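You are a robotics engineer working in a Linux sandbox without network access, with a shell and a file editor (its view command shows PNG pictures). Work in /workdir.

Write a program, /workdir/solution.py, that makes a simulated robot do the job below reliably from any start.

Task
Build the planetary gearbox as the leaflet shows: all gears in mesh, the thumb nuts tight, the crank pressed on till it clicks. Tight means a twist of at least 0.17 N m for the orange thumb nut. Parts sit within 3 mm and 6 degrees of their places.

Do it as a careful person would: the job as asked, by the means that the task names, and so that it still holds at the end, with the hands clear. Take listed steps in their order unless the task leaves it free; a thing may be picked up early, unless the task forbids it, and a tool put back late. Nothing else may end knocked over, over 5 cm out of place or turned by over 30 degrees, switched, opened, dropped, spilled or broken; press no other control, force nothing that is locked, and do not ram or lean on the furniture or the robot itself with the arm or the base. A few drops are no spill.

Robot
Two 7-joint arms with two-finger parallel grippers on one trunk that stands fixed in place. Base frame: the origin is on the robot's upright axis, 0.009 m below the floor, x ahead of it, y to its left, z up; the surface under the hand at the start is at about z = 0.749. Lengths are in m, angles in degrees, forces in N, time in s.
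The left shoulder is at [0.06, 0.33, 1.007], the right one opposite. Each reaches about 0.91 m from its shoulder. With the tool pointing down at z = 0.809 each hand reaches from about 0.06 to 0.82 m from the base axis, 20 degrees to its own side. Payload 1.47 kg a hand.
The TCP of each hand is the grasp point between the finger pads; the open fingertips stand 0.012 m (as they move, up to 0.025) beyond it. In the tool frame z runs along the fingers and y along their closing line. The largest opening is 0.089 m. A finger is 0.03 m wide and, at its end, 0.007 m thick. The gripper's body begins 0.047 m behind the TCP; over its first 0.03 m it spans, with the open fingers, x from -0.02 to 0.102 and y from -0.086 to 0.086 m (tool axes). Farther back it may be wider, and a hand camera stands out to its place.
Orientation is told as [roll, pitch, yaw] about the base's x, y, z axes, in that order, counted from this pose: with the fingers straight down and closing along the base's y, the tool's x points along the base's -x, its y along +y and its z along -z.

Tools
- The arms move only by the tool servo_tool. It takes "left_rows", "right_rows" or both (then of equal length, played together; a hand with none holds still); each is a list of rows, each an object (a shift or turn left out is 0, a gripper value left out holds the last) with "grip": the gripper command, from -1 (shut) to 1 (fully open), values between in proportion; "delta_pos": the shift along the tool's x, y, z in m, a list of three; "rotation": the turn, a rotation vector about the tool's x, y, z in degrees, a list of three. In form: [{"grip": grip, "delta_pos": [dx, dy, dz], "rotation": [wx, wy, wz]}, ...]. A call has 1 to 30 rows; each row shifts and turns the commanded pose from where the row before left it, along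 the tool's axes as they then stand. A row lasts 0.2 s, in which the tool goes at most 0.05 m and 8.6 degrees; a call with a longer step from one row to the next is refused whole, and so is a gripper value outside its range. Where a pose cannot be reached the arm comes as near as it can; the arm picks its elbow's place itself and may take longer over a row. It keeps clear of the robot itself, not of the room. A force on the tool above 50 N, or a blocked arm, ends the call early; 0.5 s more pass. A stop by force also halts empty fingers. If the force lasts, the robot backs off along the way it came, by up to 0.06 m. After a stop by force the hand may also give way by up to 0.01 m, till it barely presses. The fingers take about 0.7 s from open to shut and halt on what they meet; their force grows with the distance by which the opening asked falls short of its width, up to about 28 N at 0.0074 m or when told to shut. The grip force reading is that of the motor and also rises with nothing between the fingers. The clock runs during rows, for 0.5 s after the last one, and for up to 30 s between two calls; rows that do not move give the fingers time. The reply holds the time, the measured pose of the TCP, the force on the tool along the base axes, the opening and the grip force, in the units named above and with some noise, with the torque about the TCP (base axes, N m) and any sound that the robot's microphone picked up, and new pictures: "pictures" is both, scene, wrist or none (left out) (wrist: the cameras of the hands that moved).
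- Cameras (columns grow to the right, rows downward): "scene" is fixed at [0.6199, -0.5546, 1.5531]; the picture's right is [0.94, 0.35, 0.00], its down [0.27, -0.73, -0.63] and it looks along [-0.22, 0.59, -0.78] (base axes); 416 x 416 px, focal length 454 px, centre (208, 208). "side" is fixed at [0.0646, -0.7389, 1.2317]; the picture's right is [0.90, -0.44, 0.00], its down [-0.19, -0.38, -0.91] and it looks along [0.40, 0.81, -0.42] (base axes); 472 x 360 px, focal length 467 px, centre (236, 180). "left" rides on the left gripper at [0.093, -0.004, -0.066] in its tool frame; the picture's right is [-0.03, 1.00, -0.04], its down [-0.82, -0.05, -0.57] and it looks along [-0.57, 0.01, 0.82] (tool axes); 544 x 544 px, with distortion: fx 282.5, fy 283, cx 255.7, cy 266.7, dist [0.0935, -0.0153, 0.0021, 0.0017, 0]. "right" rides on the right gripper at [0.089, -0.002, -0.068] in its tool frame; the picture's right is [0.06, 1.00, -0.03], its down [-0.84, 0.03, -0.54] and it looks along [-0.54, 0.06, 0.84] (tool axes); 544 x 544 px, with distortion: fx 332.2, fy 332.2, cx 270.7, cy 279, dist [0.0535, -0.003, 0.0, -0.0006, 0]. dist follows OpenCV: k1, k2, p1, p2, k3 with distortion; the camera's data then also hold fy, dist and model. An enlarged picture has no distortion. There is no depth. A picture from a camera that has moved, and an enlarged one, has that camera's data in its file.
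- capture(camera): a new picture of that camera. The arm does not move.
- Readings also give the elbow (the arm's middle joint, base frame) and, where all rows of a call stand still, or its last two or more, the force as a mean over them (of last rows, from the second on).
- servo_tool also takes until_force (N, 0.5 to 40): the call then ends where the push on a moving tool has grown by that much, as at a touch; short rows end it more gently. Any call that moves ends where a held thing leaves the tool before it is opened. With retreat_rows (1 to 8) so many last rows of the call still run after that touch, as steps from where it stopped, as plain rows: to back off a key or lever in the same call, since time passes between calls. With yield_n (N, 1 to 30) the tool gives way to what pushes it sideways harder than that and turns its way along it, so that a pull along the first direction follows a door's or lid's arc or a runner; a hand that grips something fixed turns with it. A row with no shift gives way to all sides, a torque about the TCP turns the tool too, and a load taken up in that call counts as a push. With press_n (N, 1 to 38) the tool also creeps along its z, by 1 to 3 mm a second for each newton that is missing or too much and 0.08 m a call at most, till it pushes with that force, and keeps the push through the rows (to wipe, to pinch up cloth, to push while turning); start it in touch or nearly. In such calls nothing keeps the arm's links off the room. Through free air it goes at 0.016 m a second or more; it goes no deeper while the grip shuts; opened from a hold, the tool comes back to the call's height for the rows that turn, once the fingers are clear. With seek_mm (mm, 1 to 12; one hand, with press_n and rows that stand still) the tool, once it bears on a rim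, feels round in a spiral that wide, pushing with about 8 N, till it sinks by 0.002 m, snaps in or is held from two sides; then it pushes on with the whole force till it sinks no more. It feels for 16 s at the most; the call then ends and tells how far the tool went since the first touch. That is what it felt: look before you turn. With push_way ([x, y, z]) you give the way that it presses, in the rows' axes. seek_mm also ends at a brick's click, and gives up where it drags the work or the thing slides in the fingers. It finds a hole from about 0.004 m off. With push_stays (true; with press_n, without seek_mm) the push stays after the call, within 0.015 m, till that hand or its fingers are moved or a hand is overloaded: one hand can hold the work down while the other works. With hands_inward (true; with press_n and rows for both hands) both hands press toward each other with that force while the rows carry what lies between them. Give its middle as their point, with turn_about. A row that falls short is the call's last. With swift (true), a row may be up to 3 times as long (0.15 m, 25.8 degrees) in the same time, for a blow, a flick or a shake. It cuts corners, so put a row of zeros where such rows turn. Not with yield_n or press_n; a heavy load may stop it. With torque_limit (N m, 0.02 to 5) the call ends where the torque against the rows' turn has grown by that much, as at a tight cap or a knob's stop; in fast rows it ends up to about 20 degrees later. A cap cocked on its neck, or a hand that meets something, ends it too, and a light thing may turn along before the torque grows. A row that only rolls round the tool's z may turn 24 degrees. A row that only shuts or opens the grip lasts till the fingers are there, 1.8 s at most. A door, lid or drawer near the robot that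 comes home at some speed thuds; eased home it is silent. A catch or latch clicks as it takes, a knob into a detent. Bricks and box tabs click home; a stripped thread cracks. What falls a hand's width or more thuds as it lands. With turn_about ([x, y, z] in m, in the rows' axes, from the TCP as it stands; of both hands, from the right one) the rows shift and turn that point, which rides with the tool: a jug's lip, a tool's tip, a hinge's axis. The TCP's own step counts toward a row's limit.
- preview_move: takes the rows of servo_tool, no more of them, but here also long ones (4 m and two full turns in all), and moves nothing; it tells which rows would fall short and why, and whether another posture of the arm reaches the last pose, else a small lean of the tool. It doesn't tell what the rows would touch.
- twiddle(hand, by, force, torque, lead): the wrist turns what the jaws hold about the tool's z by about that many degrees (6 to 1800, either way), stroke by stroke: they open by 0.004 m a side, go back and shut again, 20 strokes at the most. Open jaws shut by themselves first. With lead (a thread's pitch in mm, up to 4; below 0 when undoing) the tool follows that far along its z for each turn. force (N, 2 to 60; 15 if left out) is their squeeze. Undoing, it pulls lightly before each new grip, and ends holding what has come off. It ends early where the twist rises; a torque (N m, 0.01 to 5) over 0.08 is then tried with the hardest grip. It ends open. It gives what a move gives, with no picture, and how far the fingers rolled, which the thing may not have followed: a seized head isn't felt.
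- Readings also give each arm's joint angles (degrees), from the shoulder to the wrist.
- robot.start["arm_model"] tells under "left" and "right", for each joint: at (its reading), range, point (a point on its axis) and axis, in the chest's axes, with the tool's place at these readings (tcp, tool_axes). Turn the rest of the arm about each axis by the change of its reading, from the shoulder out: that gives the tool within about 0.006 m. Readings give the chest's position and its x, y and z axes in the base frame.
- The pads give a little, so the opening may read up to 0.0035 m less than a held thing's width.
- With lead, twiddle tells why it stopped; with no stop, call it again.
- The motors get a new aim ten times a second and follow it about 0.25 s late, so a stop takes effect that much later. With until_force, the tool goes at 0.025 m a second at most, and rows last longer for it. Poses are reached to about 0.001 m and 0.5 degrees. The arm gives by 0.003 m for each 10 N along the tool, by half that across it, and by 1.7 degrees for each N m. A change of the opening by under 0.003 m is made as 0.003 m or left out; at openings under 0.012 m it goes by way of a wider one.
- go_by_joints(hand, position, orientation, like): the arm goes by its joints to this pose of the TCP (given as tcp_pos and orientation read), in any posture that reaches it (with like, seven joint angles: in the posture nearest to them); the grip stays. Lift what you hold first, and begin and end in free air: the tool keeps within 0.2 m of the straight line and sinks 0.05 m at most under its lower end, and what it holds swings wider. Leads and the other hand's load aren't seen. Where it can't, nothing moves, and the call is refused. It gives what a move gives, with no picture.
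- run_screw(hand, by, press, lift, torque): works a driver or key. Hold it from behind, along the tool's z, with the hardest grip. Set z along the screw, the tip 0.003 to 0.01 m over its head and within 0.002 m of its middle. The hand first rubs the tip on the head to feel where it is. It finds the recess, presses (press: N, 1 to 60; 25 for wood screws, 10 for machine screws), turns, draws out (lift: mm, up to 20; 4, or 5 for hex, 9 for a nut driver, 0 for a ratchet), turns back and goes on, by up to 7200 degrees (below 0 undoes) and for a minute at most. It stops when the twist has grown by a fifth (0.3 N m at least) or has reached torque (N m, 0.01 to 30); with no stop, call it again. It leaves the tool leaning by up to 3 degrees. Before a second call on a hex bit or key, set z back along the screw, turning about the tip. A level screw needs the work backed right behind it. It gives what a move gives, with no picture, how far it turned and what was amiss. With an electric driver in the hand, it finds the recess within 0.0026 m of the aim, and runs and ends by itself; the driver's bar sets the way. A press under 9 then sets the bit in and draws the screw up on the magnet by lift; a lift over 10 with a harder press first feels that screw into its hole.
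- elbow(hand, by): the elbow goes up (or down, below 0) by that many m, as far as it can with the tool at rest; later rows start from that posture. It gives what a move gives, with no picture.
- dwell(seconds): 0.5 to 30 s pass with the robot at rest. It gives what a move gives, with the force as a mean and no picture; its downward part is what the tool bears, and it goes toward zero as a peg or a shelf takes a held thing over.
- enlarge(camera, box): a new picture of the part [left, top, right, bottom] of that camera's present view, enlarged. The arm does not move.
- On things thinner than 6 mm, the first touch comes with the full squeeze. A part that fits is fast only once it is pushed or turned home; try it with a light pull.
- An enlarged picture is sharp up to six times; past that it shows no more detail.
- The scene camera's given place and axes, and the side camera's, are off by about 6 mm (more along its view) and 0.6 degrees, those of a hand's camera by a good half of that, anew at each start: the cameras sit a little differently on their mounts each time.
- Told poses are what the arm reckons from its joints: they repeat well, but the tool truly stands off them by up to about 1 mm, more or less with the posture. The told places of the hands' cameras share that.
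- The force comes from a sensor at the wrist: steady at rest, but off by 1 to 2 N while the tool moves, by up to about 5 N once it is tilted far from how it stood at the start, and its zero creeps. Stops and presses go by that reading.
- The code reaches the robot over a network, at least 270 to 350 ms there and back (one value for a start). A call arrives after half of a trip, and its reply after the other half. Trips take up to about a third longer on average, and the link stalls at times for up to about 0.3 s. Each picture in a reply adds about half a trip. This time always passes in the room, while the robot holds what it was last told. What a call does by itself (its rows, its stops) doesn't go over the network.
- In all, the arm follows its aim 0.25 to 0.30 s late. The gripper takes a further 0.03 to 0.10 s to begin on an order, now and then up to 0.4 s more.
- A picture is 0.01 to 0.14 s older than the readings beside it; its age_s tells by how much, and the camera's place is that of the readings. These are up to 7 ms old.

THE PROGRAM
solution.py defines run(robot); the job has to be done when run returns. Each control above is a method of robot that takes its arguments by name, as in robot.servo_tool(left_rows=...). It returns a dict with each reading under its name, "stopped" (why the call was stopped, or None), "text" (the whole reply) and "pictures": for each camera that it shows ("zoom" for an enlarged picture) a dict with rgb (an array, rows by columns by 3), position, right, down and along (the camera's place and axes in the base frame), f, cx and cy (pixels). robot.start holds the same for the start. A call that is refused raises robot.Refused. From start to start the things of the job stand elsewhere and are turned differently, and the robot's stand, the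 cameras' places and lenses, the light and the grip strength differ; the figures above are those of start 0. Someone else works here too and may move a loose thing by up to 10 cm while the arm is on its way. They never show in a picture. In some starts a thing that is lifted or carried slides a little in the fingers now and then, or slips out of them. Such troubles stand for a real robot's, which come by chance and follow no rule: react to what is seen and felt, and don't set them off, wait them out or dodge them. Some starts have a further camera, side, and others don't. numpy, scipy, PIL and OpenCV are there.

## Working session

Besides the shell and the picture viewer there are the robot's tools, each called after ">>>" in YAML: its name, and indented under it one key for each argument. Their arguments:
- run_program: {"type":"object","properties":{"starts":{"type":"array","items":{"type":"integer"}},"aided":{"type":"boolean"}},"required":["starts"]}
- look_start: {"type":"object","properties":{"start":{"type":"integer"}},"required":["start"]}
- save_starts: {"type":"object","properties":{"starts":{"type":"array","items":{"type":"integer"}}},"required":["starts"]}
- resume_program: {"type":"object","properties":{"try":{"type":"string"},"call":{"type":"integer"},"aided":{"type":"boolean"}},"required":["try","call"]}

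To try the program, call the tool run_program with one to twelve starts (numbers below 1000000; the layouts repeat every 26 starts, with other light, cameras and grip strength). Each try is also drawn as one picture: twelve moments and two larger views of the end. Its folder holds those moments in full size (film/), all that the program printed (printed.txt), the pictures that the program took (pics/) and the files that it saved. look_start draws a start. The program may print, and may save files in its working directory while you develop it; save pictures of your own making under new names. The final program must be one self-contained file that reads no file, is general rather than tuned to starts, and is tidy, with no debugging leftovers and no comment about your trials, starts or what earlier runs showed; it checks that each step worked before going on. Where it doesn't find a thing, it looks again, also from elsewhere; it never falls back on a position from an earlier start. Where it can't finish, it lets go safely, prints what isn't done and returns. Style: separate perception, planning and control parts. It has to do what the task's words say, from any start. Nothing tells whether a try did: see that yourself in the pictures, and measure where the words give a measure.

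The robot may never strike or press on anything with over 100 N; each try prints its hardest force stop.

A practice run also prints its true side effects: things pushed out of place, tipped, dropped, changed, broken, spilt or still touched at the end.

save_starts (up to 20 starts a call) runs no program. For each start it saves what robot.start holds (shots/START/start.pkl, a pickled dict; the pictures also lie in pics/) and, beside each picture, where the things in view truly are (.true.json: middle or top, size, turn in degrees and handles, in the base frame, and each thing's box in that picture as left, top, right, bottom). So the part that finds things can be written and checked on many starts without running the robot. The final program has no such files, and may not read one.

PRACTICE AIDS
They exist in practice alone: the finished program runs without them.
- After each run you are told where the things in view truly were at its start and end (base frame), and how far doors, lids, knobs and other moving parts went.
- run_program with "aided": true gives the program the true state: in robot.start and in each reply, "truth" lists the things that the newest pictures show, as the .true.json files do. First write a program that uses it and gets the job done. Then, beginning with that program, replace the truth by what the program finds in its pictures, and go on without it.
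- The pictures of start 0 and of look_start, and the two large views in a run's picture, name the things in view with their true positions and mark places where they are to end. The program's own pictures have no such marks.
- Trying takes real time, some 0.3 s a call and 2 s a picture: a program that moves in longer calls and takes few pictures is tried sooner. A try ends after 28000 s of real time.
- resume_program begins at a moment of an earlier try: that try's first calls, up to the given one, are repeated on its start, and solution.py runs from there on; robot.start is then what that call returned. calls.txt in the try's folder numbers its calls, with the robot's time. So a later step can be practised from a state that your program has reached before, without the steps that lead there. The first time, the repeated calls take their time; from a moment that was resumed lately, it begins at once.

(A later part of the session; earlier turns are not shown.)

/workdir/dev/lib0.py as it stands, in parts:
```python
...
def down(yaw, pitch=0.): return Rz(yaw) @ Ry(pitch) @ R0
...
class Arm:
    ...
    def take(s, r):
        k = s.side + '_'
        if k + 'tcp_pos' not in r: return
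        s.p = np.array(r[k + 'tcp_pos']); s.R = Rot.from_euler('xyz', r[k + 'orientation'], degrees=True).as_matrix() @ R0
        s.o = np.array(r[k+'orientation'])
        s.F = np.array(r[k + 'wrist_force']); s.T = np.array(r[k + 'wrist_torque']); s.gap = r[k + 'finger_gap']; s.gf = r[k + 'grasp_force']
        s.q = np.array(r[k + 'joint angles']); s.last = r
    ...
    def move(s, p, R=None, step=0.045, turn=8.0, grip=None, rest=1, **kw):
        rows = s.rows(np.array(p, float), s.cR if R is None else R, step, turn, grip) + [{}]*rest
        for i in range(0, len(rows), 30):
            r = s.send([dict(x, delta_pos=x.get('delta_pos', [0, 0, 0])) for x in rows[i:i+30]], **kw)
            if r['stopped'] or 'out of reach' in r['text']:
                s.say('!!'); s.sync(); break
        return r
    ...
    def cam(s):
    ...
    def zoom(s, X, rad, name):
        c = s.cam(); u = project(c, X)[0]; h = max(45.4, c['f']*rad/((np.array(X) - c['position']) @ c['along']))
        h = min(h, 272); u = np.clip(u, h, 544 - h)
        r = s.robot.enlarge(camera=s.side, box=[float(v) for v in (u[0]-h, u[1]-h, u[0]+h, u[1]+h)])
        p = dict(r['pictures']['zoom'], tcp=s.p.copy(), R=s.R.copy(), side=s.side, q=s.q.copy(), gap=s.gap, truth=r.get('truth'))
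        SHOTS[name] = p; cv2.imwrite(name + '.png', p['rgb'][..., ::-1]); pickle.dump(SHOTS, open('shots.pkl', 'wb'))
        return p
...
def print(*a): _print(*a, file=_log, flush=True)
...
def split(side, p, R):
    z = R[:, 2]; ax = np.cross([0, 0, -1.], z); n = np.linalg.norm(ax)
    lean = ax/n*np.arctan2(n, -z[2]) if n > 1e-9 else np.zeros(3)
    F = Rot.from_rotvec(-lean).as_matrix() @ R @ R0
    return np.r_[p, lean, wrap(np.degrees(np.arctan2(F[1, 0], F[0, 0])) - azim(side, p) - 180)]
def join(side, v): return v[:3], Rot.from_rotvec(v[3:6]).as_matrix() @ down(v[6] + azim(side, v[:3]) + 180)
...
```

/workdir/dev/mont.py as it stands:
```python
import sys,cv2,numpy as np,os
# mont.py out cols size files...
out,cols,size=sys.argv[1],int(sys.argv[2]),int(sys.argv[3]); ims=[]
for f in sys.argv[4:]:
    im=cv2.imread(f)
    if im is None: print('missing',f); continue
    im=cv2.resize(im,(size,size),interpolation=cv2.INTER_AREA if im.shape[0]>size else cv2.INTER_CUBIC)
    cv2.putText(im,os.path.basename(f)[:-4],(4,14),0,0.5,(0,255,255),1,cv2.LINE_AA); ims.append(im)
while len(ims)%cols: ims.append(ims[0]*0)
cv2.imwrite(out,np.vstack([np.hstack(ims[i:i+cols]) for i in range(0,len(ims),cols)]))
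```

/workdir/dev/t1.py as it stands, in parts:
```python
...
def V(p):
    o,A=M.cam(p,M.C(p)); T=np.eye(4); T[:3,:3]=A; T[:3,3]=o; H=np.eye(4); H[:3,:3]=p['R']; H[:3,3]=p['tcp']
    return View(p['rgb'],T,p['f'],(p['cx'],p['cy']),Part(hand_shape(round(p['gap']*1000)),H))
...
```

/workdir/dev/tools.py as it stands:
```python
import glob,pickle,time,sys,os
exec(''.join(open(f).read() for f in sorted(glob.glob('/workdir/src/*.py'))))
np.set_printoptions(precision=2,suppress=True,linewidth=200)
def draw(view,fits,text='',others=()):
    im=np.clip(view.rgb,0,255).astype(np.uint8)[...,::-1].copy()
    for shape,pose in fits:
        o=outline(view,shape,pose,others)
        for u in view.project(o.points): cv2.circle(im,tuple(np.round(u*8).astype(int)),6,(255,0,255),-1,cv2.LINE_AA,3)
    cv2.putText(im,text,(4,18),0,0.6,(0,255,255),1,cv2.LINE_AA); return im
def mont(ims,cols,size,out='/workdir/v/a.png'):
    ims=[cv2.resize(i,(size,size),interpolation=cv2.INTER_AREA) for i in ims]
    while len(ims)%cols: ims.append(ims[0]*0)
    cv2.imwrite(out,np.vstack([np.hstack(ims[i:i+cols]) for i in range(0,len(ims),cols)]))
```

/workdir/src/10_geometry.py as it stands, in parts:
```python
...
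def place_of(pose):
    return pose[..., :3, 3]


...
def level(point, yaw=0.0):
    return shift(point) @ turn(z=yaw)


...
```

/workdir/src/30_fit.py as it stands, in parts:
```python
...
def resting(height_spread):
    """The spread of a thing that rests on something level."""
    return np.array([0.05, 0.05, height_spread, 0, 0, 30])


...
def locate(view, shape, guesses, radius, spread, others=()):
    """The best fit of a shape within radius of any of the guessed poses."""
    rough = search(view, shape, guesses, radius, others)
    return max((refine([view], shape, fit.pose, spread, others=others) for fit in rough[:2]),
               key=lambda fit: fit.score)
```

```bash
cd /workdir && python3 dev/mont.py v/a.png 2 700 start0/pics/000_scene.png start0/pics/000_side.png start0/pics/000_left.png start0/pics/000_right.png; cat dev/e2.py | head -120; ls runs; ls runs/010_start0 | head -80; cat shots/0/pics/000_scene.true.json | head -60
```

```text
def run(robot):
    L, R = Arm(robot, 'left'), Arm(robot, 'right')
    zt = 0.749; U = np.array([0, 0, 1.])
    home = {'left': ([0.36, 0.25, 1.0], down(90)), 'right': ([0.36, -0.25, 1.0], down(-90))}
    go(L, home['left']); go(R, home['right'])
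    X = np.array([0.481, -0.103, zt + 0.007])
    for A in (R, L):
        az = azim(A.side, X)
        for i, (tw, h, off, tilt) in enumerate([(-140, .09, -0.01, 0), (-70, .09, -0.01, 0), (0, .09, -0.01, 0), (0, .16, 0.03, 0), (0, .09, -0.07, 0), (0, .1, -0.05, -25), (70, .09, -0.01, 0), (70, .12, 0.04, 15), (140, .09, -0.01, 0)]):
            Rm = down(az + 180 + tw); p = X + h*U + Rm[:, 0]*off
            go(A, (p, down(az + 180 + tw, -tilt))); A.say('cal'); print(A.q); A.zoom(X, 0.018, f'cal_{A.side}_{i}')
        p0 = A.p.copy(); Rm = A.R
        for d in ([0,0,0],[0.0003,0,0],[0.0006,0,0],[0.0003,0,0],[0,0,0],[0,0.001,0],[0,0,0],[0,0,0.001],[0,0,0],[0,0,0]):
            go(A, (p0 + d, Rm), rest=0); A.say('small')
        spot = np.array([0.36, -0.21, zt]) if A is R else np.array([0.56, 0.125, zt])
        Rm = down(-170 if A is R else 150) if A is L else down(-20)
        if A is L: Rm = down(-60)
        go(A, (spot + 0.13*U, Rm))
        for g in (0.06, 0.04, 0.03, 0.02, 0.01, 0.0):
            gap(A, g); A.say('gap %g' % g); go(A, (spot + 0.035*U, Rm))
            if g in (0.03, 0.0): A.shot(f'fing_{A.side}_{g}')
            go(A, (spot + 0.01*U, Rm), step=0.001 if g > 0.025 else 0.004, until_force=2.0)
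            A.take(robot.dwell(seconds=0.5)); A.say('dwell')
            go(A, (spot + 0.035*U, Rm))
        go(A, (spot + 0.13*U, Rm), home[A.side]); gap(A, 0.089)
    # gripper from the side
    go(R, ([0.45, -0.2, 1.1], Rx(30) @ down(90)))
    for yaw, g in ((180, 0.089), (180, 0.025), (90, 0.025), (90, 0.089)):
        go(L, ([0.45, 0.12, 0.92], down(yaw))); gap(L, g); L.say('side'); p = R.zoom(L.p + 0.09*U, 0.14, f'grip_{yaw}_{g}'); p['other'] = (L.p, L.R, L.gap)
        if g < 0.03: p = R.zoom(L.p + 0.01*U, 0.03, f'gripz_{yaw}_{g}'); p['other'] = (L.p, L.R, L.gap)
    def show(A, B, name, xy, tip, w, yaw, rad, centre=None):
        s = 1 if A is L else -1
        p = np.array([*xy, zt + tip + 0.024]); Rm = down(yaw)
        go(A, ([*xy, 0.9], Rm)); gap(A, w + 0.014); go(A, (p + 0.02*U, Rm)); go(A, (p, Rm), step=0.01); A.grip(-1); A.say(name + ' held')
        c = Rm.T @ (np.array([*(xy if centre is None else centre), zt + 0.005]) - p)
        go(A, ([*xy, 0.9], Rm)); A.zoom(A.p + A.R @ c, rad, name + '_hand')
        for tilt in (95, 25):
            go(A, ([0.45, -0.02*s, 1.0], Rx(-tilt*s) @ down(90*s))); q = B.zoom(A.p + A.R @ c, rad, f'{name}_under{tilt}'); q['other'] = (A.p, A.R, A.gap, c)
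        go(A, ([0.45, 0.05*s, 0.97], down(90*s)), ([*xy, 0.9], Rm)); go(A, (p + 0.01*U, Rm)); go(A, (p, Rm), step=0.005); gap(A, w + 0.014); A.say(name + ' put'); go(A, ([*xy, 0.9], Rm))
    go(R, ([0.45, -0.15, 1.07], Rx(30) @ down(90)))
    show(L, R, 'planet', (0.446, 0.21), 0.018, 0.017, 90, 0.03)
    a = np.radians(-50); show(L, R, 'carrier', (0.552 + 0.026*np.cos(a), 0.223 + 0.026*np.sin(a)), 0.002, 0.02, 130, 0.05, (0.552, 0.223))
    show(L, R, 'spacer', (0.518, 0.326), 0.006, 0.015, 90, 0.02)
    show(L, R, 'bearing', (0.327, 0.186), 0.0015, 0.022, 60, 0.02)
    go(R, home['right']); go(L, ([0.45, 0.15, 1.07], Rx(-30) @ down(-90))); gap(L, 0.089)
    show(R, L, 'sun', (0.339, -0.303), 0.02, 0.017, -90, 0.04)
    go(R, ([0.385, -0.125, 0.84], down(-90))); q = R.zoom(np.array([0.39, -0.12, zt + 0.01]), 0.025, 'nutfind')
    pickle.dump(SHOTS, open('shots.pkl', 'wb'))
003_start0
004_start16
005_start0
006_start0
010_start0
bearing_hand.png
bearing_under25.png
bearing_under95.png
cal_left_0.png
cal_left_1.png
cal_left_2.png
cal_left_3.png
cal_left_4.png
cal_left_5.png
cal_left_6.png
cal_left_7.png
cal_left_8.png
cal_right_0.png
cal_right_1.png
cal_right_2.png
cal_right_3.png
cal_right_4.png
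cal_right_5.png
cal_right_6.png
cal_right_7.png
cal_right_8.png
calls.txt
carrier_hand.png
carrier_under25.png
carrier_under95.png
film
film.png
fing_left_0.0.png
fing_left_0.03.png
fing_right_0.0.png
fing_right_0.03.png
grip_180_0.025.png
grip_180_0.089.png
grip_90_0.025.png
grip_90_0.089.png
gripz_180_0.025.png
gripz_90_0.025.png
log.txt
nutfind.png
pics
planet_hand.png
planet_under25.png
planet_under95.png
printed.txt
shots.pkl
solution.py
spacer_hand.png
spacer_under25.png
spacer_under95.png
sun_hand.png
sun_under25.png
sun_under95.png
{"time_s": 0.0, "things": [{"name": "gearbox base", "centre": [0.431, 0.039, 0.787], "size": [0.168, 0.168, 0.075], "yaw": -78.0, "tilt": 0, "foot_top_z": [0.749, 0.824], "box": [187, 174, 262, 250]}, {"name": "red bearing", "centre": [0.481, -0.103, 0.753], "size": [0.022, 0.022, 0.007], "yaw": 104.0, "tilt": 0, "foot_top_z": [0.749, 0.756], "box": [219, 271, 230, 282]}, {"name": "red bearing", "centre": [0.359, -0.085, 0.753], "size": [0.022, 0.022, 0.007], "yaw": 155.0, "tilt": 0, "foot_top_z": [0.749, 0.756], "box": [167, 247, 178, 257]}, {"name": "red bearing", "centre": [0.281, 0.07, 0.753], "size": [0.022, 0.022, 0.007], "yaw": 145.0, "tilt": 0, "foot_top_z": [0.749, 0.756], "box": [164, 186, 173, 195]}, {"name": "red bearing", "centre": [0.327, 0.186, 0.753], "size": [0.022, 0.022, 0.007], "yaw": -36.0, "tilt": 0, "foot_top_z": [0.749, 0.756], "box": [200, 159, 209, 167]}, {"name": "red bearing", "centre": [0.261, 0.213, 0.753], "size": [0.022, 0.022, 0.007], "yaw": 35.0, "tilt": 0, "foot_top_z": [0.749, 0.756], "box": [180, 145, 189, 153]}, {"name": "planet carrier", "centre": [0.552, 0.223, 0.758], "size": [0.074, 0.082, 0.018], "yaw": -50.0, "tilt": 0, "foot_top_z": [0.749, 0.768], "box": [276, 160, 308, 188]}, {"name": "ring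 gear", "centre": [0.371, 0.31, 0.761], "size": [0.141, 0.143, 0.024], "yaw": -157.0, "tilt": 0, "foot_top_z": [0.749, 0.773], "box": [209, 112, 262, 155]}, {"name": "planet gear", "centre": [0.557, 0.023, 0.762], "size": [0.041, 0.041, 0.025], "yaw": 29.0, "tilt": 0, "foot_top_z": [0.749, 0.774], "box": [267, 229, 287, 248]}, {"name": "planet gear", "centre": [0.593, 0.384, 0.762], "size": [0.041, 0.041, 0.025], "yaw": -69.0, "tilt": 0, "foot_top_z": [0.749, 0.774], "box": [319, 129, 336, 143]}, {"name": "planet gear", "centre": [0.446, 0.21, 0.762], "size": [0.041, 0.041, 0.025], "yaw": 35.0, "tilt": 0, "foot_top_z": [0.749, 0.774], "box": [245, 159, 262, 175]}, {"name": "sun gear", "centre": [0.339, -0.303, 0.777], "size": [0.041, 0.041, 0.056], "yaw": 14.0, "tilt": 0, "foot_top_z": [0.749, 0.805], "box": [103, 328, 126, 353]}, {"name": "three-armed bridge", "centre": [0.473, -0.217, 0.754], "size": [0.141, 0.125, 0.009], "yaw": -99.0, "tilt": 0, "foot_top_z": [0.749, 0.758], "box": [153, 282, 230, 344]}, {"name": "white spacer", "centre": [0.518, 0.326, 0.758], "size": [0.015, 0.015, 0.018], "yaw": 168.0, "tilt": 0, "foot_top_z": [0.749, 0.767], "box": [290, 139, 297, 148]}, {"name": "white spacer", "centre": [0.631, -0.175, 0.758], "size": [0.015, 0.015, 0.018], "yaw": -167.0, "tilt": 0, "foot_top_z": [0.749, 0.767], "box": [283, 326, 292, 338]}, {"name": "white spacer", "centre": [0.324, -0.042, 0.758], "size": [0.015, 0.015, 0.018], "yaw": 93.0, "tilt": 0, "foot_top_z": [0.749, 0.767], "box": [162, 225, 169, 236]}]}
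```

View /workdir/v/a.png

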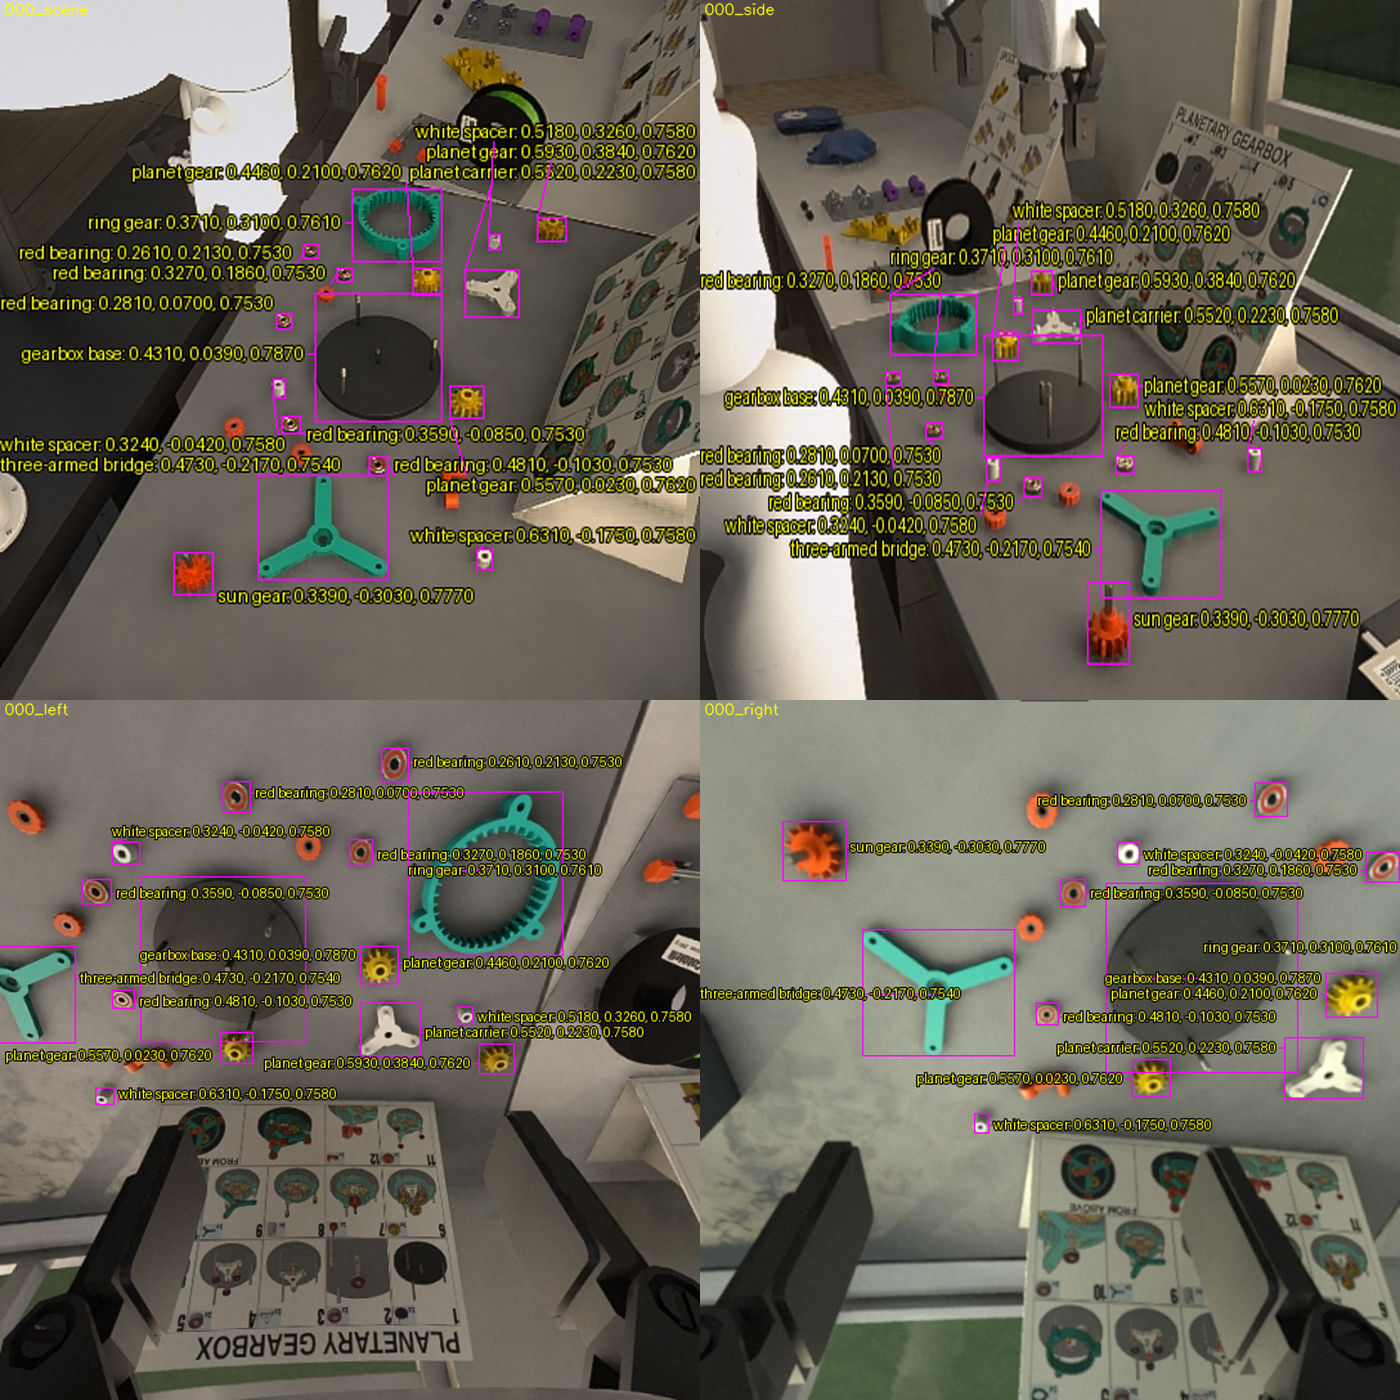

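```bash
cd /workdir && python3 -c "
import pickle,numpy as np
np.set_printoptions(precision=6,suppress=True,linewidth=200)
s=pickle.load(open('shots/3/start.pkl','rb'))
print({k:v for k,v in s.items() if k not in('pictures','text','arm_model')})
print({k:v for k,v in s['pictures']['left'].items() if k!='rgb'})
print(s['arm_model']['left'])
S=pickle.load(open('runs/010_start0/shots.pkl','rb'))
print({k:v for k,v in S['cal_left_1'].items() if k not in ('rgb','truth')})
for k in list(S)[:20]:
    p=S[k]; print(k,(p['R'].T@(p['position']-p['tcp']))*1e3)
"; grep -E '^(cal|small)' runs/010_start0/log.txt | cut -c1-110 | head -40; grep -A3 '!!' runs/010_start0/log.txt | cut -c1-420 | head -6
```

```text
{'stopped': None, 'clock': 0.0, 'left_tcp_pos': [0.3881, 0.2526, 1.0896], 'left_orientation': [0.1, 0.1, -0.1], 'left_wrist_force': [0.0, 0.0, 0.0], 'left_wrist_torque': [0.0, 0.0, 0.0], 'left_finger_gap': 0.0889, 'left_grasp_force': 0.0, 'left_joint angles': [47.4, -30.8, -24.9, 122.1, -12.5, 86.4, -153.7], 'left_elbow': [0.0019, 0.4252, 1.283], 'right_tcp_pos': [0.3781, -0.105, 1.0632], 'right_orientation': [0.1, 0.0, -0.1], 'right_wrist_force': [0.0, 0.0, 0.0], 'right_wrist_torque': [0.0, 0.0, 0.0], 'right_finger_gap': 0.0889, 'right_grasp_force': 0.1, 'right_joint angles': [52.3, -18.1, -14.4, 118.9, -4.5, 78.6, -140.5], 'right_elbow': [0.044, -0.372, 1.3008], 'chest position': [-0.0, 0.0, 1.007], 'chest axes': [[1.0, 0.0004, 0.0], [-0.0004, 1.0, 0.0], [0.0, 0.0, 1.0]]}
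{'position': array([0.2979, 0.2514, 1.1539]), 'right': array([0.0077, 0.9986, 0.0519]), 'down': array([ 0.8883, -0.0307,  0.4583]), 'along': array([ 0.4591,  0.0426, -0.8873]), 'f': 323.2, 'cx': 275.0, 'cy': 271.1, 'fy': 323.7, 'dist': array([ 0.099 , -0.0272, -0.0002, -0.0001,  0.    ]), 'model': 'radial', 'age_s': 0.033}
{'at': [47.39, -30.76, -24.94, 122.13, -12.51, 86.43, -153.66], 'range': [[-175.0, 175.0], [-116.0, 118.0], [-175.0, 175.0], [-3.0, 181.0], [-175.0, 175.0], [-95.0, 178.0], [-175.0, 175.0]], 'point': [[0.06, 0.33, 0.0], [0.06, 0.33, 0.0], [-0.0415, 0.4403, 0.2518], [0.0025, 0.4252, 0.2761], [0.3204, 0.286, 0.3296], [0.3204, 0.286, 0.3296], [0.3883, 0.2523, 0.2325]], 'axis': [[0.0, 0.0, -1.0], [0.7359, 0.677, 0.0], [0.3463, -0.3765, -0.8593], [0.422, 0.8806, -0.2157], [-0.8937, 0.444, 0.0642], [0.4449, 0.8956, 0.0004], [0.0015, -0.0012, 1.0]], 'slides': [False, False, False, False, False, False, False], 'tcp': [0.3881, 0.2525, 0.0827], 'tool_axes': [[-1.0, 0.0015, 0.0015], [0.0015, 1.0, 0.0012], [-0.0015, 0.0012, -1.0]]}
{'position': array([ 0.4487, -0.1792,  0.9122]), 'right': array([-0.8879,  0.4585,  0.0387]), 'down': array([0.3965, 0.7197, 0.5698]), 'along': array([ 0.2335,  0.5213, -0.8208]), 'f': 1697.8, 'cx': 272.1, 'cy': 475.7, 'age_s': 0.017, 'tcp': array([ 0.4847, -0.093 ,  0.8457]), 'R': array([[-0.432085, -0.901833,  0.000754],
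       [-0.901831,  0.432086,  0.001574],
       [-0.001745,  0.      , -0.999998]]), 'side': 'left', 'q': array([ 61.3,  33.6, -20.1,  93.1,  13.2,  55.7, -78.9]), 'gap': 0.089}
cal_right_0 [ 89.177126  -1.406219 -68.329516]
cal_right_1 [ 89.281026  -1.417728 -68.509696]
cal_right_2 [ 88.914646  -1.300468 -68.197834]
cal_right_3 [ 89.072919  -1.59228  -68.384353]
cal_right_4 [ 88.754213  -1.65532  -68.158416]
cal_right_5 [ 88.799736  -1.3247   -68.226916]
cal_right_6 [ 88.600401  -1.472811 -67.948141]
cal_right_7 [ 88.541157  -0.945194 -68.488175]
cal_right_8 [ 89.125752  -1.415482 -68.609159]
fing_right_0.03 [ 89.078478  -1.342213 -68.607093]
fing_right_0.0 [ 89.040703  -1.666039 -68.197196]
cal_left_0 [ 93.577641  -4.463753 -67.121606]
cal_left_1 [ 93.176844  -4.779821 -66.662726]
cal_left_2 [ 93.1252    -4.617044 -67.1     ]
cal_left_3 [ 93.028067  -4.815265 -66.962467]
cal_left_4 [ 92.580882  -4.666943 -66.4     ]
cal_left_5 [ 92.872518  -4.809098 -66.573853]
cal_left_6 [ 93.308924  -4.897242 -66.791554]
cal_left_7 [ 92.918275  -4.813863 -67.11841 ]
cal_left_8 [ 93.181363  -4.792149 -67.121151]
cal r t 13.4 [ 0.4854 -0.0947  0.8461] err [ 0.7 -1.   0.1] [-0.2  0.3 68.2] F [0.  0.  0.1] T [0. 0. 0.] gap 
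cal r t 17.7 [ 0.4735 -0.0962  0.8464] err [-0.   0.2  0.4] [ -0.1  -0.2 138.2] F [0.1 0.  0.2] T [0.01 0.01 0
cal r t 21.4 [ 0.4721 -0.1077  0.8466] err [-0.1  0.   0.6] [  -0.1    0.  -151.4] F [-0.2  0.1 -0.1] T [ 0.  
cal r t 23.5 [ 0.5074 -0.0888  0.916 ] err [-0. -0.  0.] [  -0.2    0.2 -152. ] F [-0.1 -0.3  0. ] T [0.05 0. 
cal r t 25.8 [ 0.4198 -0.1371  0.8463] err [ 0.4 -0.9  0.3] [   0.4    0.1 -151.4] F [-0.1  0.1  0. ] T [-0.01
cal r t 28.3 [ 0.4365 -0.1266  0.8561] err [-0.5  0.1  0.1] [   0.    24.6 -151.8] F [-0.3  0.2  0.2] T [-0.03
cal r t 32.5 [ 0.483  -0.1127  0.8461] err [0.6 0.2 0.1] [  0.1   0.1 -81.6] F [0. 0. 0.] T [0. 0. 0.] gap 0.0
cal r t 34.8 [ 0.4747 -0.0634  0.876 ] err [-0.5  0.   0. ] [ -0.1 -14.8 -81.7] F [-0.1  0.1  0. ] T [-0.01 -0
cal r t 38.9 [ 0.4913 -0.1052  0.8461] err [ 0.5 -0.2  0.1] [ -0.1  -0.2 -11.6] F [0.  0.1 0.3] T [0.   0.01 0
small r t 40.6 [ 0.4912 -0.1053  0.8461] err [-0.1 -0.1  0. ] [ -0.1  -0.2 -11.6] F [0.1 0.1 0.2] T [0.   0.01
small r t 41.7 [ 0.4912 -0.1053  0.8461] err [-0.4 -0.1  0. ] [ -0.1  -0.2 -11.6] F [0.1 0.  0.1] T [0.01 0.02
small r t 42.8 [ 0.492  -0.1049  0.8461] err [0.1 0.3 0. ] [ -0.1  -0.2 -11.6] F [0.  0.1 0. ] T [-0.01 -0.01 
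small r t 43.9 [ 0.492  -0.1049  0.8461] err [0.4 0.3 0. ] [ -0.1  -0.2 -11.6] F [-0.1  0.  -0.1] T [ 0.01 -0.
small r t 45.0 [ 0.4911 -0.1054  0.8463] err [-0.2 -0.2  0.2] [ -0.1  -0.2 -11.6] F [-0.1 -0.1 -0.1] T [ 0.01 
small r t 46.1 [ 0.4908 -0.1043  0.8451] err [-0.5 -0.1 -1. ] [ -0.1  -0.2 -11.6] F [-0.1  0.  -0.1] T [ 0.   
small r t 47.3 [ 0.4924 -0.105   0.8462] err [1.1 0.2 0.1] [ -0.1  -0.2 -11.7] F [0.  0.  0.1] T [0. 0. 0.] ga
small r t 48.5 [ 0.4907 -0.1057  0.8475] err [-0.6 -0.5  0.4] [ -0.1  -0.2 -11.6] F [ 0.2 -0.1 -0.1] T [0.01 0
small r t 49.6 [ 0.491  -0.1056  0.8462] err [-0.3 -0.4  0.1] [ -0.1  -0.2 -11.6] F [0.1 0.  0.1] T [0.   0.02
small r t 50.7 [ 0.492  -0.1051  0.8462] err [0.7 0.1 0.1] [ -0.1  -0.2 -11.6] F [ 0.  -0.2  0. ] T [0.02 0.  
cal l t 112.5 [ 0.4909 -0.1044  0.8466] err [-0.  -0.4  0.6] [-0.2  0.1 -5.9] F [ 0.  -0.2 -0.1] T [0.01 0.   
cal l t 116.8 [ 0.4847 -0.093   0.8457] err [-0.7  1.  -0.3] [ 0.  -0.1 64.4] F [-0.2 -0.1  0.3] T [ 0.   -0.0
cal l t 120.5 [ 0.4744 -0.0959  0.8453] err [ 0.4 -0.1 -0.7] [  0.    0.  133.9] F [-0.1 -0.1  0. ] T [-0.01 -
cal l t 122.6 [ 0.5016 -0.1248  0.9162] err [-0.3 -0.3  0.2] [  0.   -0.1 134.3] F [-0.2  0.   0.2] T [-0.01 -
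cal l t 124.8 [ 0.4327 -0.0531  0.846 ] err [ 0.5 -0.3  0. ] [  0.    0.  134.3] F [0.1 0.  0.4] T [-0.01  0.0
cal l t 127.4 [ 0.4461 -0.0671  0.8563] err [-0.   0.1  0.3] [ -0.3  25.3 133.9] F [ 0.  -0.1 -0.3] T [-0.01 -
cal l t 131.7 [ 0.4714 -0.1069  0.8455] err [-0.5  0.2 -0.5] [  -0.1    0.  -155.6] F [-0.3  0.1  0.1] T [-0.0
cal l t 134.2 [ 0.5182 -0.0868  0.8758] err [ 0.7 -0.2 -0.2] [   0.1  -15.2 -155.9] F [0.  0.2 0.5] T [-0.03 -
cal l t 138.3 [ 0.482  -0.1123  0.846 ] err [0.3 0.7 0. ] [ -0.2   0.1 -85.9] F [-0.1 -0.3  0. ] T [ 0.04 -0.0
small l t 140.0 [ 0.4821 -0.1122  0.8461] err [0.1 0.1 0.1] [ -0.2   0.1 -85.9] F [-0.1 -0.3  0.1] T [ 0.03 -0
small l t 141.2 [ 0.4821 -0.1122  0.8461] err [-0.2  0.1  0.1] [ -0.2   0.1 -85.9] F [-0.1 -0.2  0. ] T [ 0.02
small l t 142.3 [ 0.4821 -0.1122  0.8461] err [-0.5  0.1  0.1] [ -0.2   0.1 -85.9] F [-0.1 -0.2  0. ] T [ 0.03
small l t 143.4 [ 0.4823 -0.1132  0.8459] err [ 0.  -0.9 -0.1] [ -0.2   0.1 -85.9] F [-0.1  0.   0.1] T [ 0.  
small l t 144.6 [ 0.4821 -0.112   0.8459] err [ 0.1  0.3 -0.1] [ -0.2   0.1 -85.9] F [ 0.   0.  -0.1] T [-0.01
small l t 145.7 [ 0.4817 -0.1107  0.846 ] err [-0.3  0.6  0. ] [ -0.2   0.1 -85.9] F [-0.1 -0.2  0.1] T [ 0.01
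small l t 146.8 [ 0.4822 -0.1124  0.8462] err [ 0.2 -0.1  0.2] [ -0.2   0.1 -86. ] F [ 0.1 -0.3 -0.1] T [ 0.01
small l t 148.0 [ 0.4821 -0.1122  0.8472] err [0.1 0.1 0.2] [ -0.2   0.1 -85.9] F [ 0.  -0.1  0.1] T [-0.01 -0
small l t 149.1 [ 0.4823 -0.1124  0.8454] err [ 0.3 -0.1 -0.6] [ -0.2   0.1 -85.9] F [ 0.  -0.2  0.1] T [ 0.  
small l t 150.2 [ 0.4824 -0.1123  0.8466] err [0.4 0.  0.6] [ -0.2   0.1 -85.9] F [0.  0.  0.2] T [-0.02 -0.01
!! r t 59.9 [ 0.3606 -0.2102  0.7704] err [ 0.6 -0.2 11.4] [  0.1   0.1 -19.9] F [ 0.2 -0.1  0.1] T [0.02 0.04 0.  ] gap 0.0602 0.0 stopped in row 16 (right hand): the force on the tool changed by as much as was asked; the commanded pose now lies on the row's line, as far along as the tool got ["right joints allow a turn about the tool's z of: [360.0, -30.0]", "stopped in row 16 (right hand): the force on the tool ch
dwell r t 61.3 [ 0.3607 -0.2102  0.7704] err [ 0.7 -0.2 11.4] [  0.1   0.1 -19.9] F [ 0.2 -0.1  0. ] T [0.03 0.03 0.  ] gap 0.0602 0.1  
gap 0.04 r t 64.3 [ 0.3595 -0.2096  0.7841] err [-0.5  0.4  0.1] [ -0.3  -0.2 -19.9] F [-0.1 -0.3  0.1] T [ 0.05 -0.01  0.02] gap 0.04 0.0  ["right joints allow a turn about the tool's z of: [360.0, -30.0]"]
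!! r t 69.0 [ 0.3602 -0.2101  0.7736] err [ 0.2 -0.1 14.6] [  0.1   0.1 -19.9] F [ 0.  -0.3  0.2] T [0.05 0.   0.01] gap 0.04 0.2 stopped in row 12 (right hand): the force on the tool changed by as much as was asked; the commanded pose now lies on the row's line, as far along as the tool got ["right joints allow a turn about the tool's z of: [320.0, -30.0]", "stopped in row 12 (right hand): the force on the tool chan
dwell r t 70.3 [ 0.3602 -0.2101  0.7736] err [ 0.2 -0.1 14.6] [  0.1   0.1 -19.9] F [ 0.1 -0.1  0.2] T [0.02 0.01 0.01] gap 0.04 0.0  
gap 0.03 r t 73.0 [ 0.3599 -0.2103  0.7838] err [-0.1 -0.3 -0.2] [  0.1   0.1 -19.9] F [-0.1 -0.2 -0.2] T [ 0.04 -0.02  0.  ] gap 0.0301 0.1  ["right joints allow a turn about the tool's z of: [360.0, -30.0]"]
```

```bash
cd /workdir && cat > dev/e3.py <<'EOF'
def run(robot):
    R = Arm(robot, 'right')
    zt = 0.749; U = np.array([0, 0, 1.])
    X = np.array([0.481, -0.103, zt + 0.007])
    Rm = down(-90); p0 = X + 0.09*U
    R.move(p0, Rm); R.cam()
    def rep(tag):
        p = R.zoom(X, 0.018, tag)
        print(tag, 'cmd', (R.cp - p0)*1e3, 'read', (R.p - p0)*1e3, R.o, 'cam', (p['position'] - p0)*1e3, R.q)
    rep('s0'); R.take(robot.dwell(seconds=1)); rep('s1')
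    for i in range(1, 11):
        R.move(p0 + [0.0002*i, 0, 0], rest=0); rep('x%d' % i)
    for i in range(1, 7):
        R.move(p0 + [0.002, 0.0002*i, 0], rest=0); rep('y%d' % i)
    for i in range(1, 5):
        R.move(p0 + [0.03*(-1)**i, 0.02*i, 0.03], rest=0); R.move(p0, rest=0); rep('b%d' % i); R.take(robot.dwell(seconds=1)); rep('c%d' % i)
    r = robot.capture(camera='right'); print(r.keys(), r['text']); print({k: v for k, v in r['pictures']['right'].items() if k != 'rgb'})
    for box in ([-50, 100, 150, 300], [0, 0, 544, 400], [200, 200, 240, 240]):
        try:
            r = robot.enlarge(camera='right', box=box); p = r['pictures']['zoom']; print(box, p['rgb'].shape, {k: v for k, v in p.items() if k != 'rgb'}, r['text'])
        except robot.Refused as e: print(box, 'refused', e)
EOF
cat dev/lib0.py dev/e3.py > solution.py
```

```text
(no output)
```

>>> run_program:
  starts: [0]
  aided: true

```text
start 0: the program ran to its end; ended at 59 s after 61 calls; force stops 0; side effects: none; picture: runs/011_start0/film.png
truly, at the start (base frame, m): gearbox base middle [0.431, 0.039, 0.787], turned -78.0 degrees; red bearing middle [0.481, -0.103, 0.753], turned 104.0 degrees; red bearing middle [0.359, -0.085, 0.753], turned 155.0 degrees; red bearing middle [0.281, 0.07, 0.753], turned 145.0 degrees; red bearing middle [0.327, 0.186, 0.753], turned -36.0 degrees; red bearing middle [0.261, 0.213, 0.753], turned 35.0 degrees; planet carrier middle [0.552, 0.223, 0.758], turned -50.0 degrees; ring gear middle [0.371, 0.31, 0.761], turned -157.0 degrees; planet gear middle [0.557, 0.023, 0.762], turned 29.0 degrees; planet gear middle [0.593, 0.384, 0.762], turned -69.0 degrees; planet gear middle [0.446, 0.21, 0.762], turned 35.0 degrees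; sun gear middle [0.339, -0.303, 0.777], turned 14.0 degrees; three-armed bridge middle [0.473, -0.217, 0.754], turned -99.0 degrees; white spacer middle [0.518, 0.326, 0.758], turned 168.0 degrees; white spacer middle [0.631, -0.175, 0.758], turned -167.0 degrees; white spacer middle [0.324, -0.042, 0.758], turned 93.0 degrees
truly, at the end (base frame, m): gearbox base middle [0.431, 0.039, 0.787], turned -78.0 degrees; red bearing middle [0.481, -0.103, 0.753], turned 104.0 degrees; red bearing middle [0.359, -0.085, 0.753], turned 155.0 degrees; red bearing middle [0.281, 0.07, 0.753], turned 145.0 degrees; red bearing middle [0.327, 0.186, 0.753], turned -36.0 degrees; red bearing middle [0.261, 0.213, 0.753], turned 35.0 degrees; planet carrier middle [0.552, 0.223, 0.758], turned -50.0 degrees; ring gear middle [0.371, 0.31, 0.761], turned -157.0 degrees; planet gear middle [0.557, 0.023, 0.762], turned 29.0 degrees; planet gear middle [0.593, 0.384, 0.762], turned -69.0 degrees; planet gear middle [0.446, 0.21, 0.762], turned 35.0 degrees; sun gear middle [0.339, -0.303, 0.777], turned 14.0 degrees; three-armed bridge middle [0.473, -0.217, 0.754], turned -99.0 degrees; white spacer middle [0.518, 0.326, 0.758], turned 168.0 degrees; white spacer middle [0.631, -0.175, 0.758], turned -167.0 degrees; white spacer middle [0.324, -0.042, 0.758], turned 93.0 degrees
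```

```bash
cd /workdir && tail -n +27 runs/011_start0/log.txt | cut -c1-700; cat > /tmp/a.py <<'EOF'
exec(open('/workdir/dev/t1.py').read().split("if __name__")[0])
S=pickle.load(open('/workdir/runs/011_start0/shots.pkl','rb'))
L=open('/workdir/runs/011_start0/log.txt').read().split('\n')
for l,(k,p) in zip(L,S.items()):
    f=locate(V(p),BEARING,[level([.481,-.103,.749])],0.008,resting(1e-5))
    print(' '.join(l.split())[:150],'|',(place_of(f.pose)[:2]-[.481,-.103])*1e3)
EOF
python3 /tmp/a.py
```

```text
dict_keys(['stopped', 'text', 'taken', 'truth', 'pictures']) taken
{'position': array([ 0.4792, -0.014 ,  0.9147]), 'right': array([0.9977, 0.0596, 0.0344]), 'down': array([ 0.0313, -0.8377,  0.5452]), 'along': array([ 0.0613, -0.5429, -0.8376]), 'f': 332.2, 'cx': 270.7, 'cy': 279.0, 'fy': 332.2, 'dist': array([ 0.0535, -0.003 ,  0.    , -0.0006,  0.    ]), 'model': 'radial', 'age_s': 0.025}
[-50, 100, 150, 300] refused -50 is not a number from 0 to 544
[0, 0, 544, 400] (544, 544, 3) {'position': array([ 0.4792, -0.014 ,  0.9147]), 'right': array([0.9977, 0.0596, 0.0344]), 'down': array([ 0.0313, -0.8377,  0.5452]), 'along': array([ 0.0613, -0.5429, -0.8376]), 'f': 343.8, 'cx': 270.3, 'cy': 279.1, 'age_s': 0.045} 1.03 times; it has an f, cx and cy of its own
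[200, 200, 240, 240] (544, 544, 3) {'position': array([ 0.4792, -0.014 ,  0.9148]), 'right': array([0.9977, 0.0596, 0.0344]), 'down': array([ 0.0313, -0.8377,  0.5452]), 'along': array([ 0.0613, -0.5429, -0.8376]), 'f': 4528.6, 'cx': 960.3, 'cy': 1073.3, 'age_s': 0.05} 13.63 times; it has an f, cx and cy of its own
s0 cmd [0. 0. 0.] read [ 0. -0.1 0.4] [ 0. -0.2 -89.9] cam [-2.1 89.7 68.6] [ 46.6 11.7 -18.7 124.5 5.1 44.6 -65.4] | [0.31  0.799]
s1 cmd [0. 0. 0.] read [-0.4 0.2 0.5] [ 0. -0.2 -89.9] cam [-2.1 89.8 68.6] [ 46.7 11.7 -18.7 124.5 5.1 44.6 -65.4] | [0.299 0.841]
x1 cmd [0.2 0. 0. ] read [-0.4 0.2 0.5] [ 0. -0.2 -89.9] cam [-2.1 89.8 68.6] [ 46.7 11.7 -18.7 124.5 5.1 44.6 -65.4] | [0.309 0.827]
x2 cmd [0.4 0. 0. ] read [-0.4 0.2 0.5] [ 0. -0.2 -89.9] cam [-2.1 89.8 68.6] [ 46.7 11.7 -18.7 124.5 5.1 44.6 -65.4] | [0.308 0.832]
x3 cmd [0.6 0. 0. ] read [ 0.9 -0.5 0.5] [ -0.1 -0.2 -89.9] cam [-0.6 89. 68.5] [ 46.5 11.9 -18.7 124.3 5.2 44.7 -65.6] | [0.446 0.75 ]
x4 cmd [0.8 0. 0. ] read [ 0.9 -0.4 0.5] [ 0. -0.2 -89.9] cam [-0.7 89.1 68.5] [ 46.5 11.9 -18.7 124.3 5.1 44.6 -65.6] | [0.422 0.814]
x5 cmd [1. 0. 0.] read [ 0.9 -0.4 0.5] [ 0. -0.2 -89.9] cam [-0.7 89.1 68.5] [ 46.5 11.9 -18.7 124.3 5.1 44.6 -65.6] | [0.421 0.817]
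x6 cmd [1.2 0. 0. ] read [ 0.9 -0.4 0.5] [ 0. -0.2 -89.9] cam [-0.7 89.1 68.5] [ 46.5 11.9 -18.7 124.3 5.1 44.7 -65.6] | [0.418 0.82 ]
x7 cmd [1.4 0. 0. ] read [ 0.9 -0.4 0.5] [ 0. -0.2 -89.9] cam [-0.7 89.1 68.5] [ 46.5 11.9 -18.7 124.3 5.1 44.7 -65.6] | [0.428 0.809]
x8 cmd [1.6 0. 0. ] read [ 0.9 -0.4 0.5] [ 0. -0.2 -89.9] cam [-0.7 89.1 68.5] [ 46.5 11.9 -18.7 124.3 5.1 44.6 -65.6] | [0.418 0.819]
x9 cmd [1.8 0. 0. ] read [ 1.9 -0.1 0.4] [ -0.1 -0.2 -89.9] cam [ 0.2 89.4 68.4] [ 46.5 12.1 -18.7 124.1 5.2 44.7 -65.6] | [0.347 0.807]
x10 cmd [2. 0. 0.] read [1.8 0. 0.5] [ 0. -0.2 -89.9] cam [ 0.1 89.4 68.4] [ 46.5 12. -18.7 124.1 5.2 44.7 -65.6] | [0.263 0.822]
y1 cmd [2. 0.2 0. ] read [ 1.8 -0.1 0.5] [ 0. -0.2 -89.9] cam [ 0.1 89.4 68.4] [ 46.5 12. -18.7 124.1 5.2 44.7 -65.6] | [0.27  0.823]
y2 cmd [2. 0.4 0. ] read [ 1.8 -0.1 0.5] [ 0. -0.2 -89.9] cam [ 0.1 89.4 68.4] [ 46.5 12. -18.7 124.1 5.2 44.7 -65.6] | [0.264 0.82 ]
y3 cmd [2. 0.6 0. ] read [ 1.8 -0.1 0.5] [ 0. -0.2 -89.9] cam [ 0.1 89.4 68.4] [ 46.5 12. -18.7 124.1 5.2 44.7 -65.6] | [0.245 0.836]
y4 cmd [2. 0.8 0. ] read [1.4 1. 0.5] [ 0. -0.2 -89.9] cam [-0.1 90.4 68.6] [ 46.6 12.1 -18.6 124.1 5.2 44.7 -65.5] | [0.384 0.77 ]
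y5 cmd [2. 1. 0.] read [1.5 0.9 0.5] [ 0. -0.2 -89.9] cam [-0.1 90.4 68.6] [ 46.6 12.1 -18.6 124.1 5.2 44.7 -65.5] | [0.391 0.795]
y6 cmd [2. 1.2 0. ] read [1.5 0.9 0.5] [ 0. -0.2 -89.9] cam [-0.1 90.3 68.6] [ 46.6 12.1 -18.6 124.1 5.2 44.7 -65.5] | [0.393 0.696]
b1 cmd [ 0. -0. 0.] read [ 0.2 -0.1 0.7] [ 0.1 -0.1 -90. ] cam [-1.9 88.8 69. ] [ 46. 11.6 -18.1 124.7 5. 44.4 -65.3] | [0.502 0.516]
c1 cmd [ 0. -0. 0.] read [-0.4 -0.3 0.7] [ 0.1 -0.1 -90. ] cam [-2. 88.9 69. ] [ 46.1 11.5 -18.1 124.8 4.9 44.3 -65.2] | [0.516 0.577]
b2 cmd [0. 0. 0.] read [-0.4 -0.5 0.7] [ 0.1 -0.1 -90. ] cam [-1.9 89.1 68.9] [ 48.5 11.6 -20.6 124.9 5.7 44.3 -65.7] | [0.481 0.573]
c2 cmd [0. 0. 0.] read [-0.6 -0.1 0.8] [ 0.1 -0.1 -90. ] cam [-1.9 89.1 68.9] [ 48.6 11.7 -20.6 124.7 5.7 44.4 -65.7] | [0.456 0.564]
b3 cmd [0. 0. 0.] read [-1.1 -0.4 0.2] [ 0. -0.1 -89.9] cam [-2.4 88.6 68.9] [ 47.2 11.5 -19.3 124.9 5.3 44.3 -65.6] | [0.481 0.529]
c3 cmd [0. 0. 0.] read [-0.8 -0.4 0.7] [ 0.1 -0.1 -90. ] cam [-2.6 89. 69.2] [ 47.3 11.5 -19.3 124.9 5.2 44.3 -65.4] | [0.396 0.532]
b4 cmd [0. 0. 0.] read [-0.5 0.1 0.4] [ 0.2 0. -89.9] cam [-1.8 88.8 68.8] [ 47.6 11.6 -19.7 124.9 5.4 44.2 -65.6] | [0.414 0.536]
c4 cmd [0. 0. 0.] read [-0.1 0. 0.4] [ 0.1 -0.1 -90. ] cam [-1.8 89. 68.8] [ 47.6 11.7 -19.7 124.7 5.4 44.3 -65.5] | [0.388 0.483]
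```

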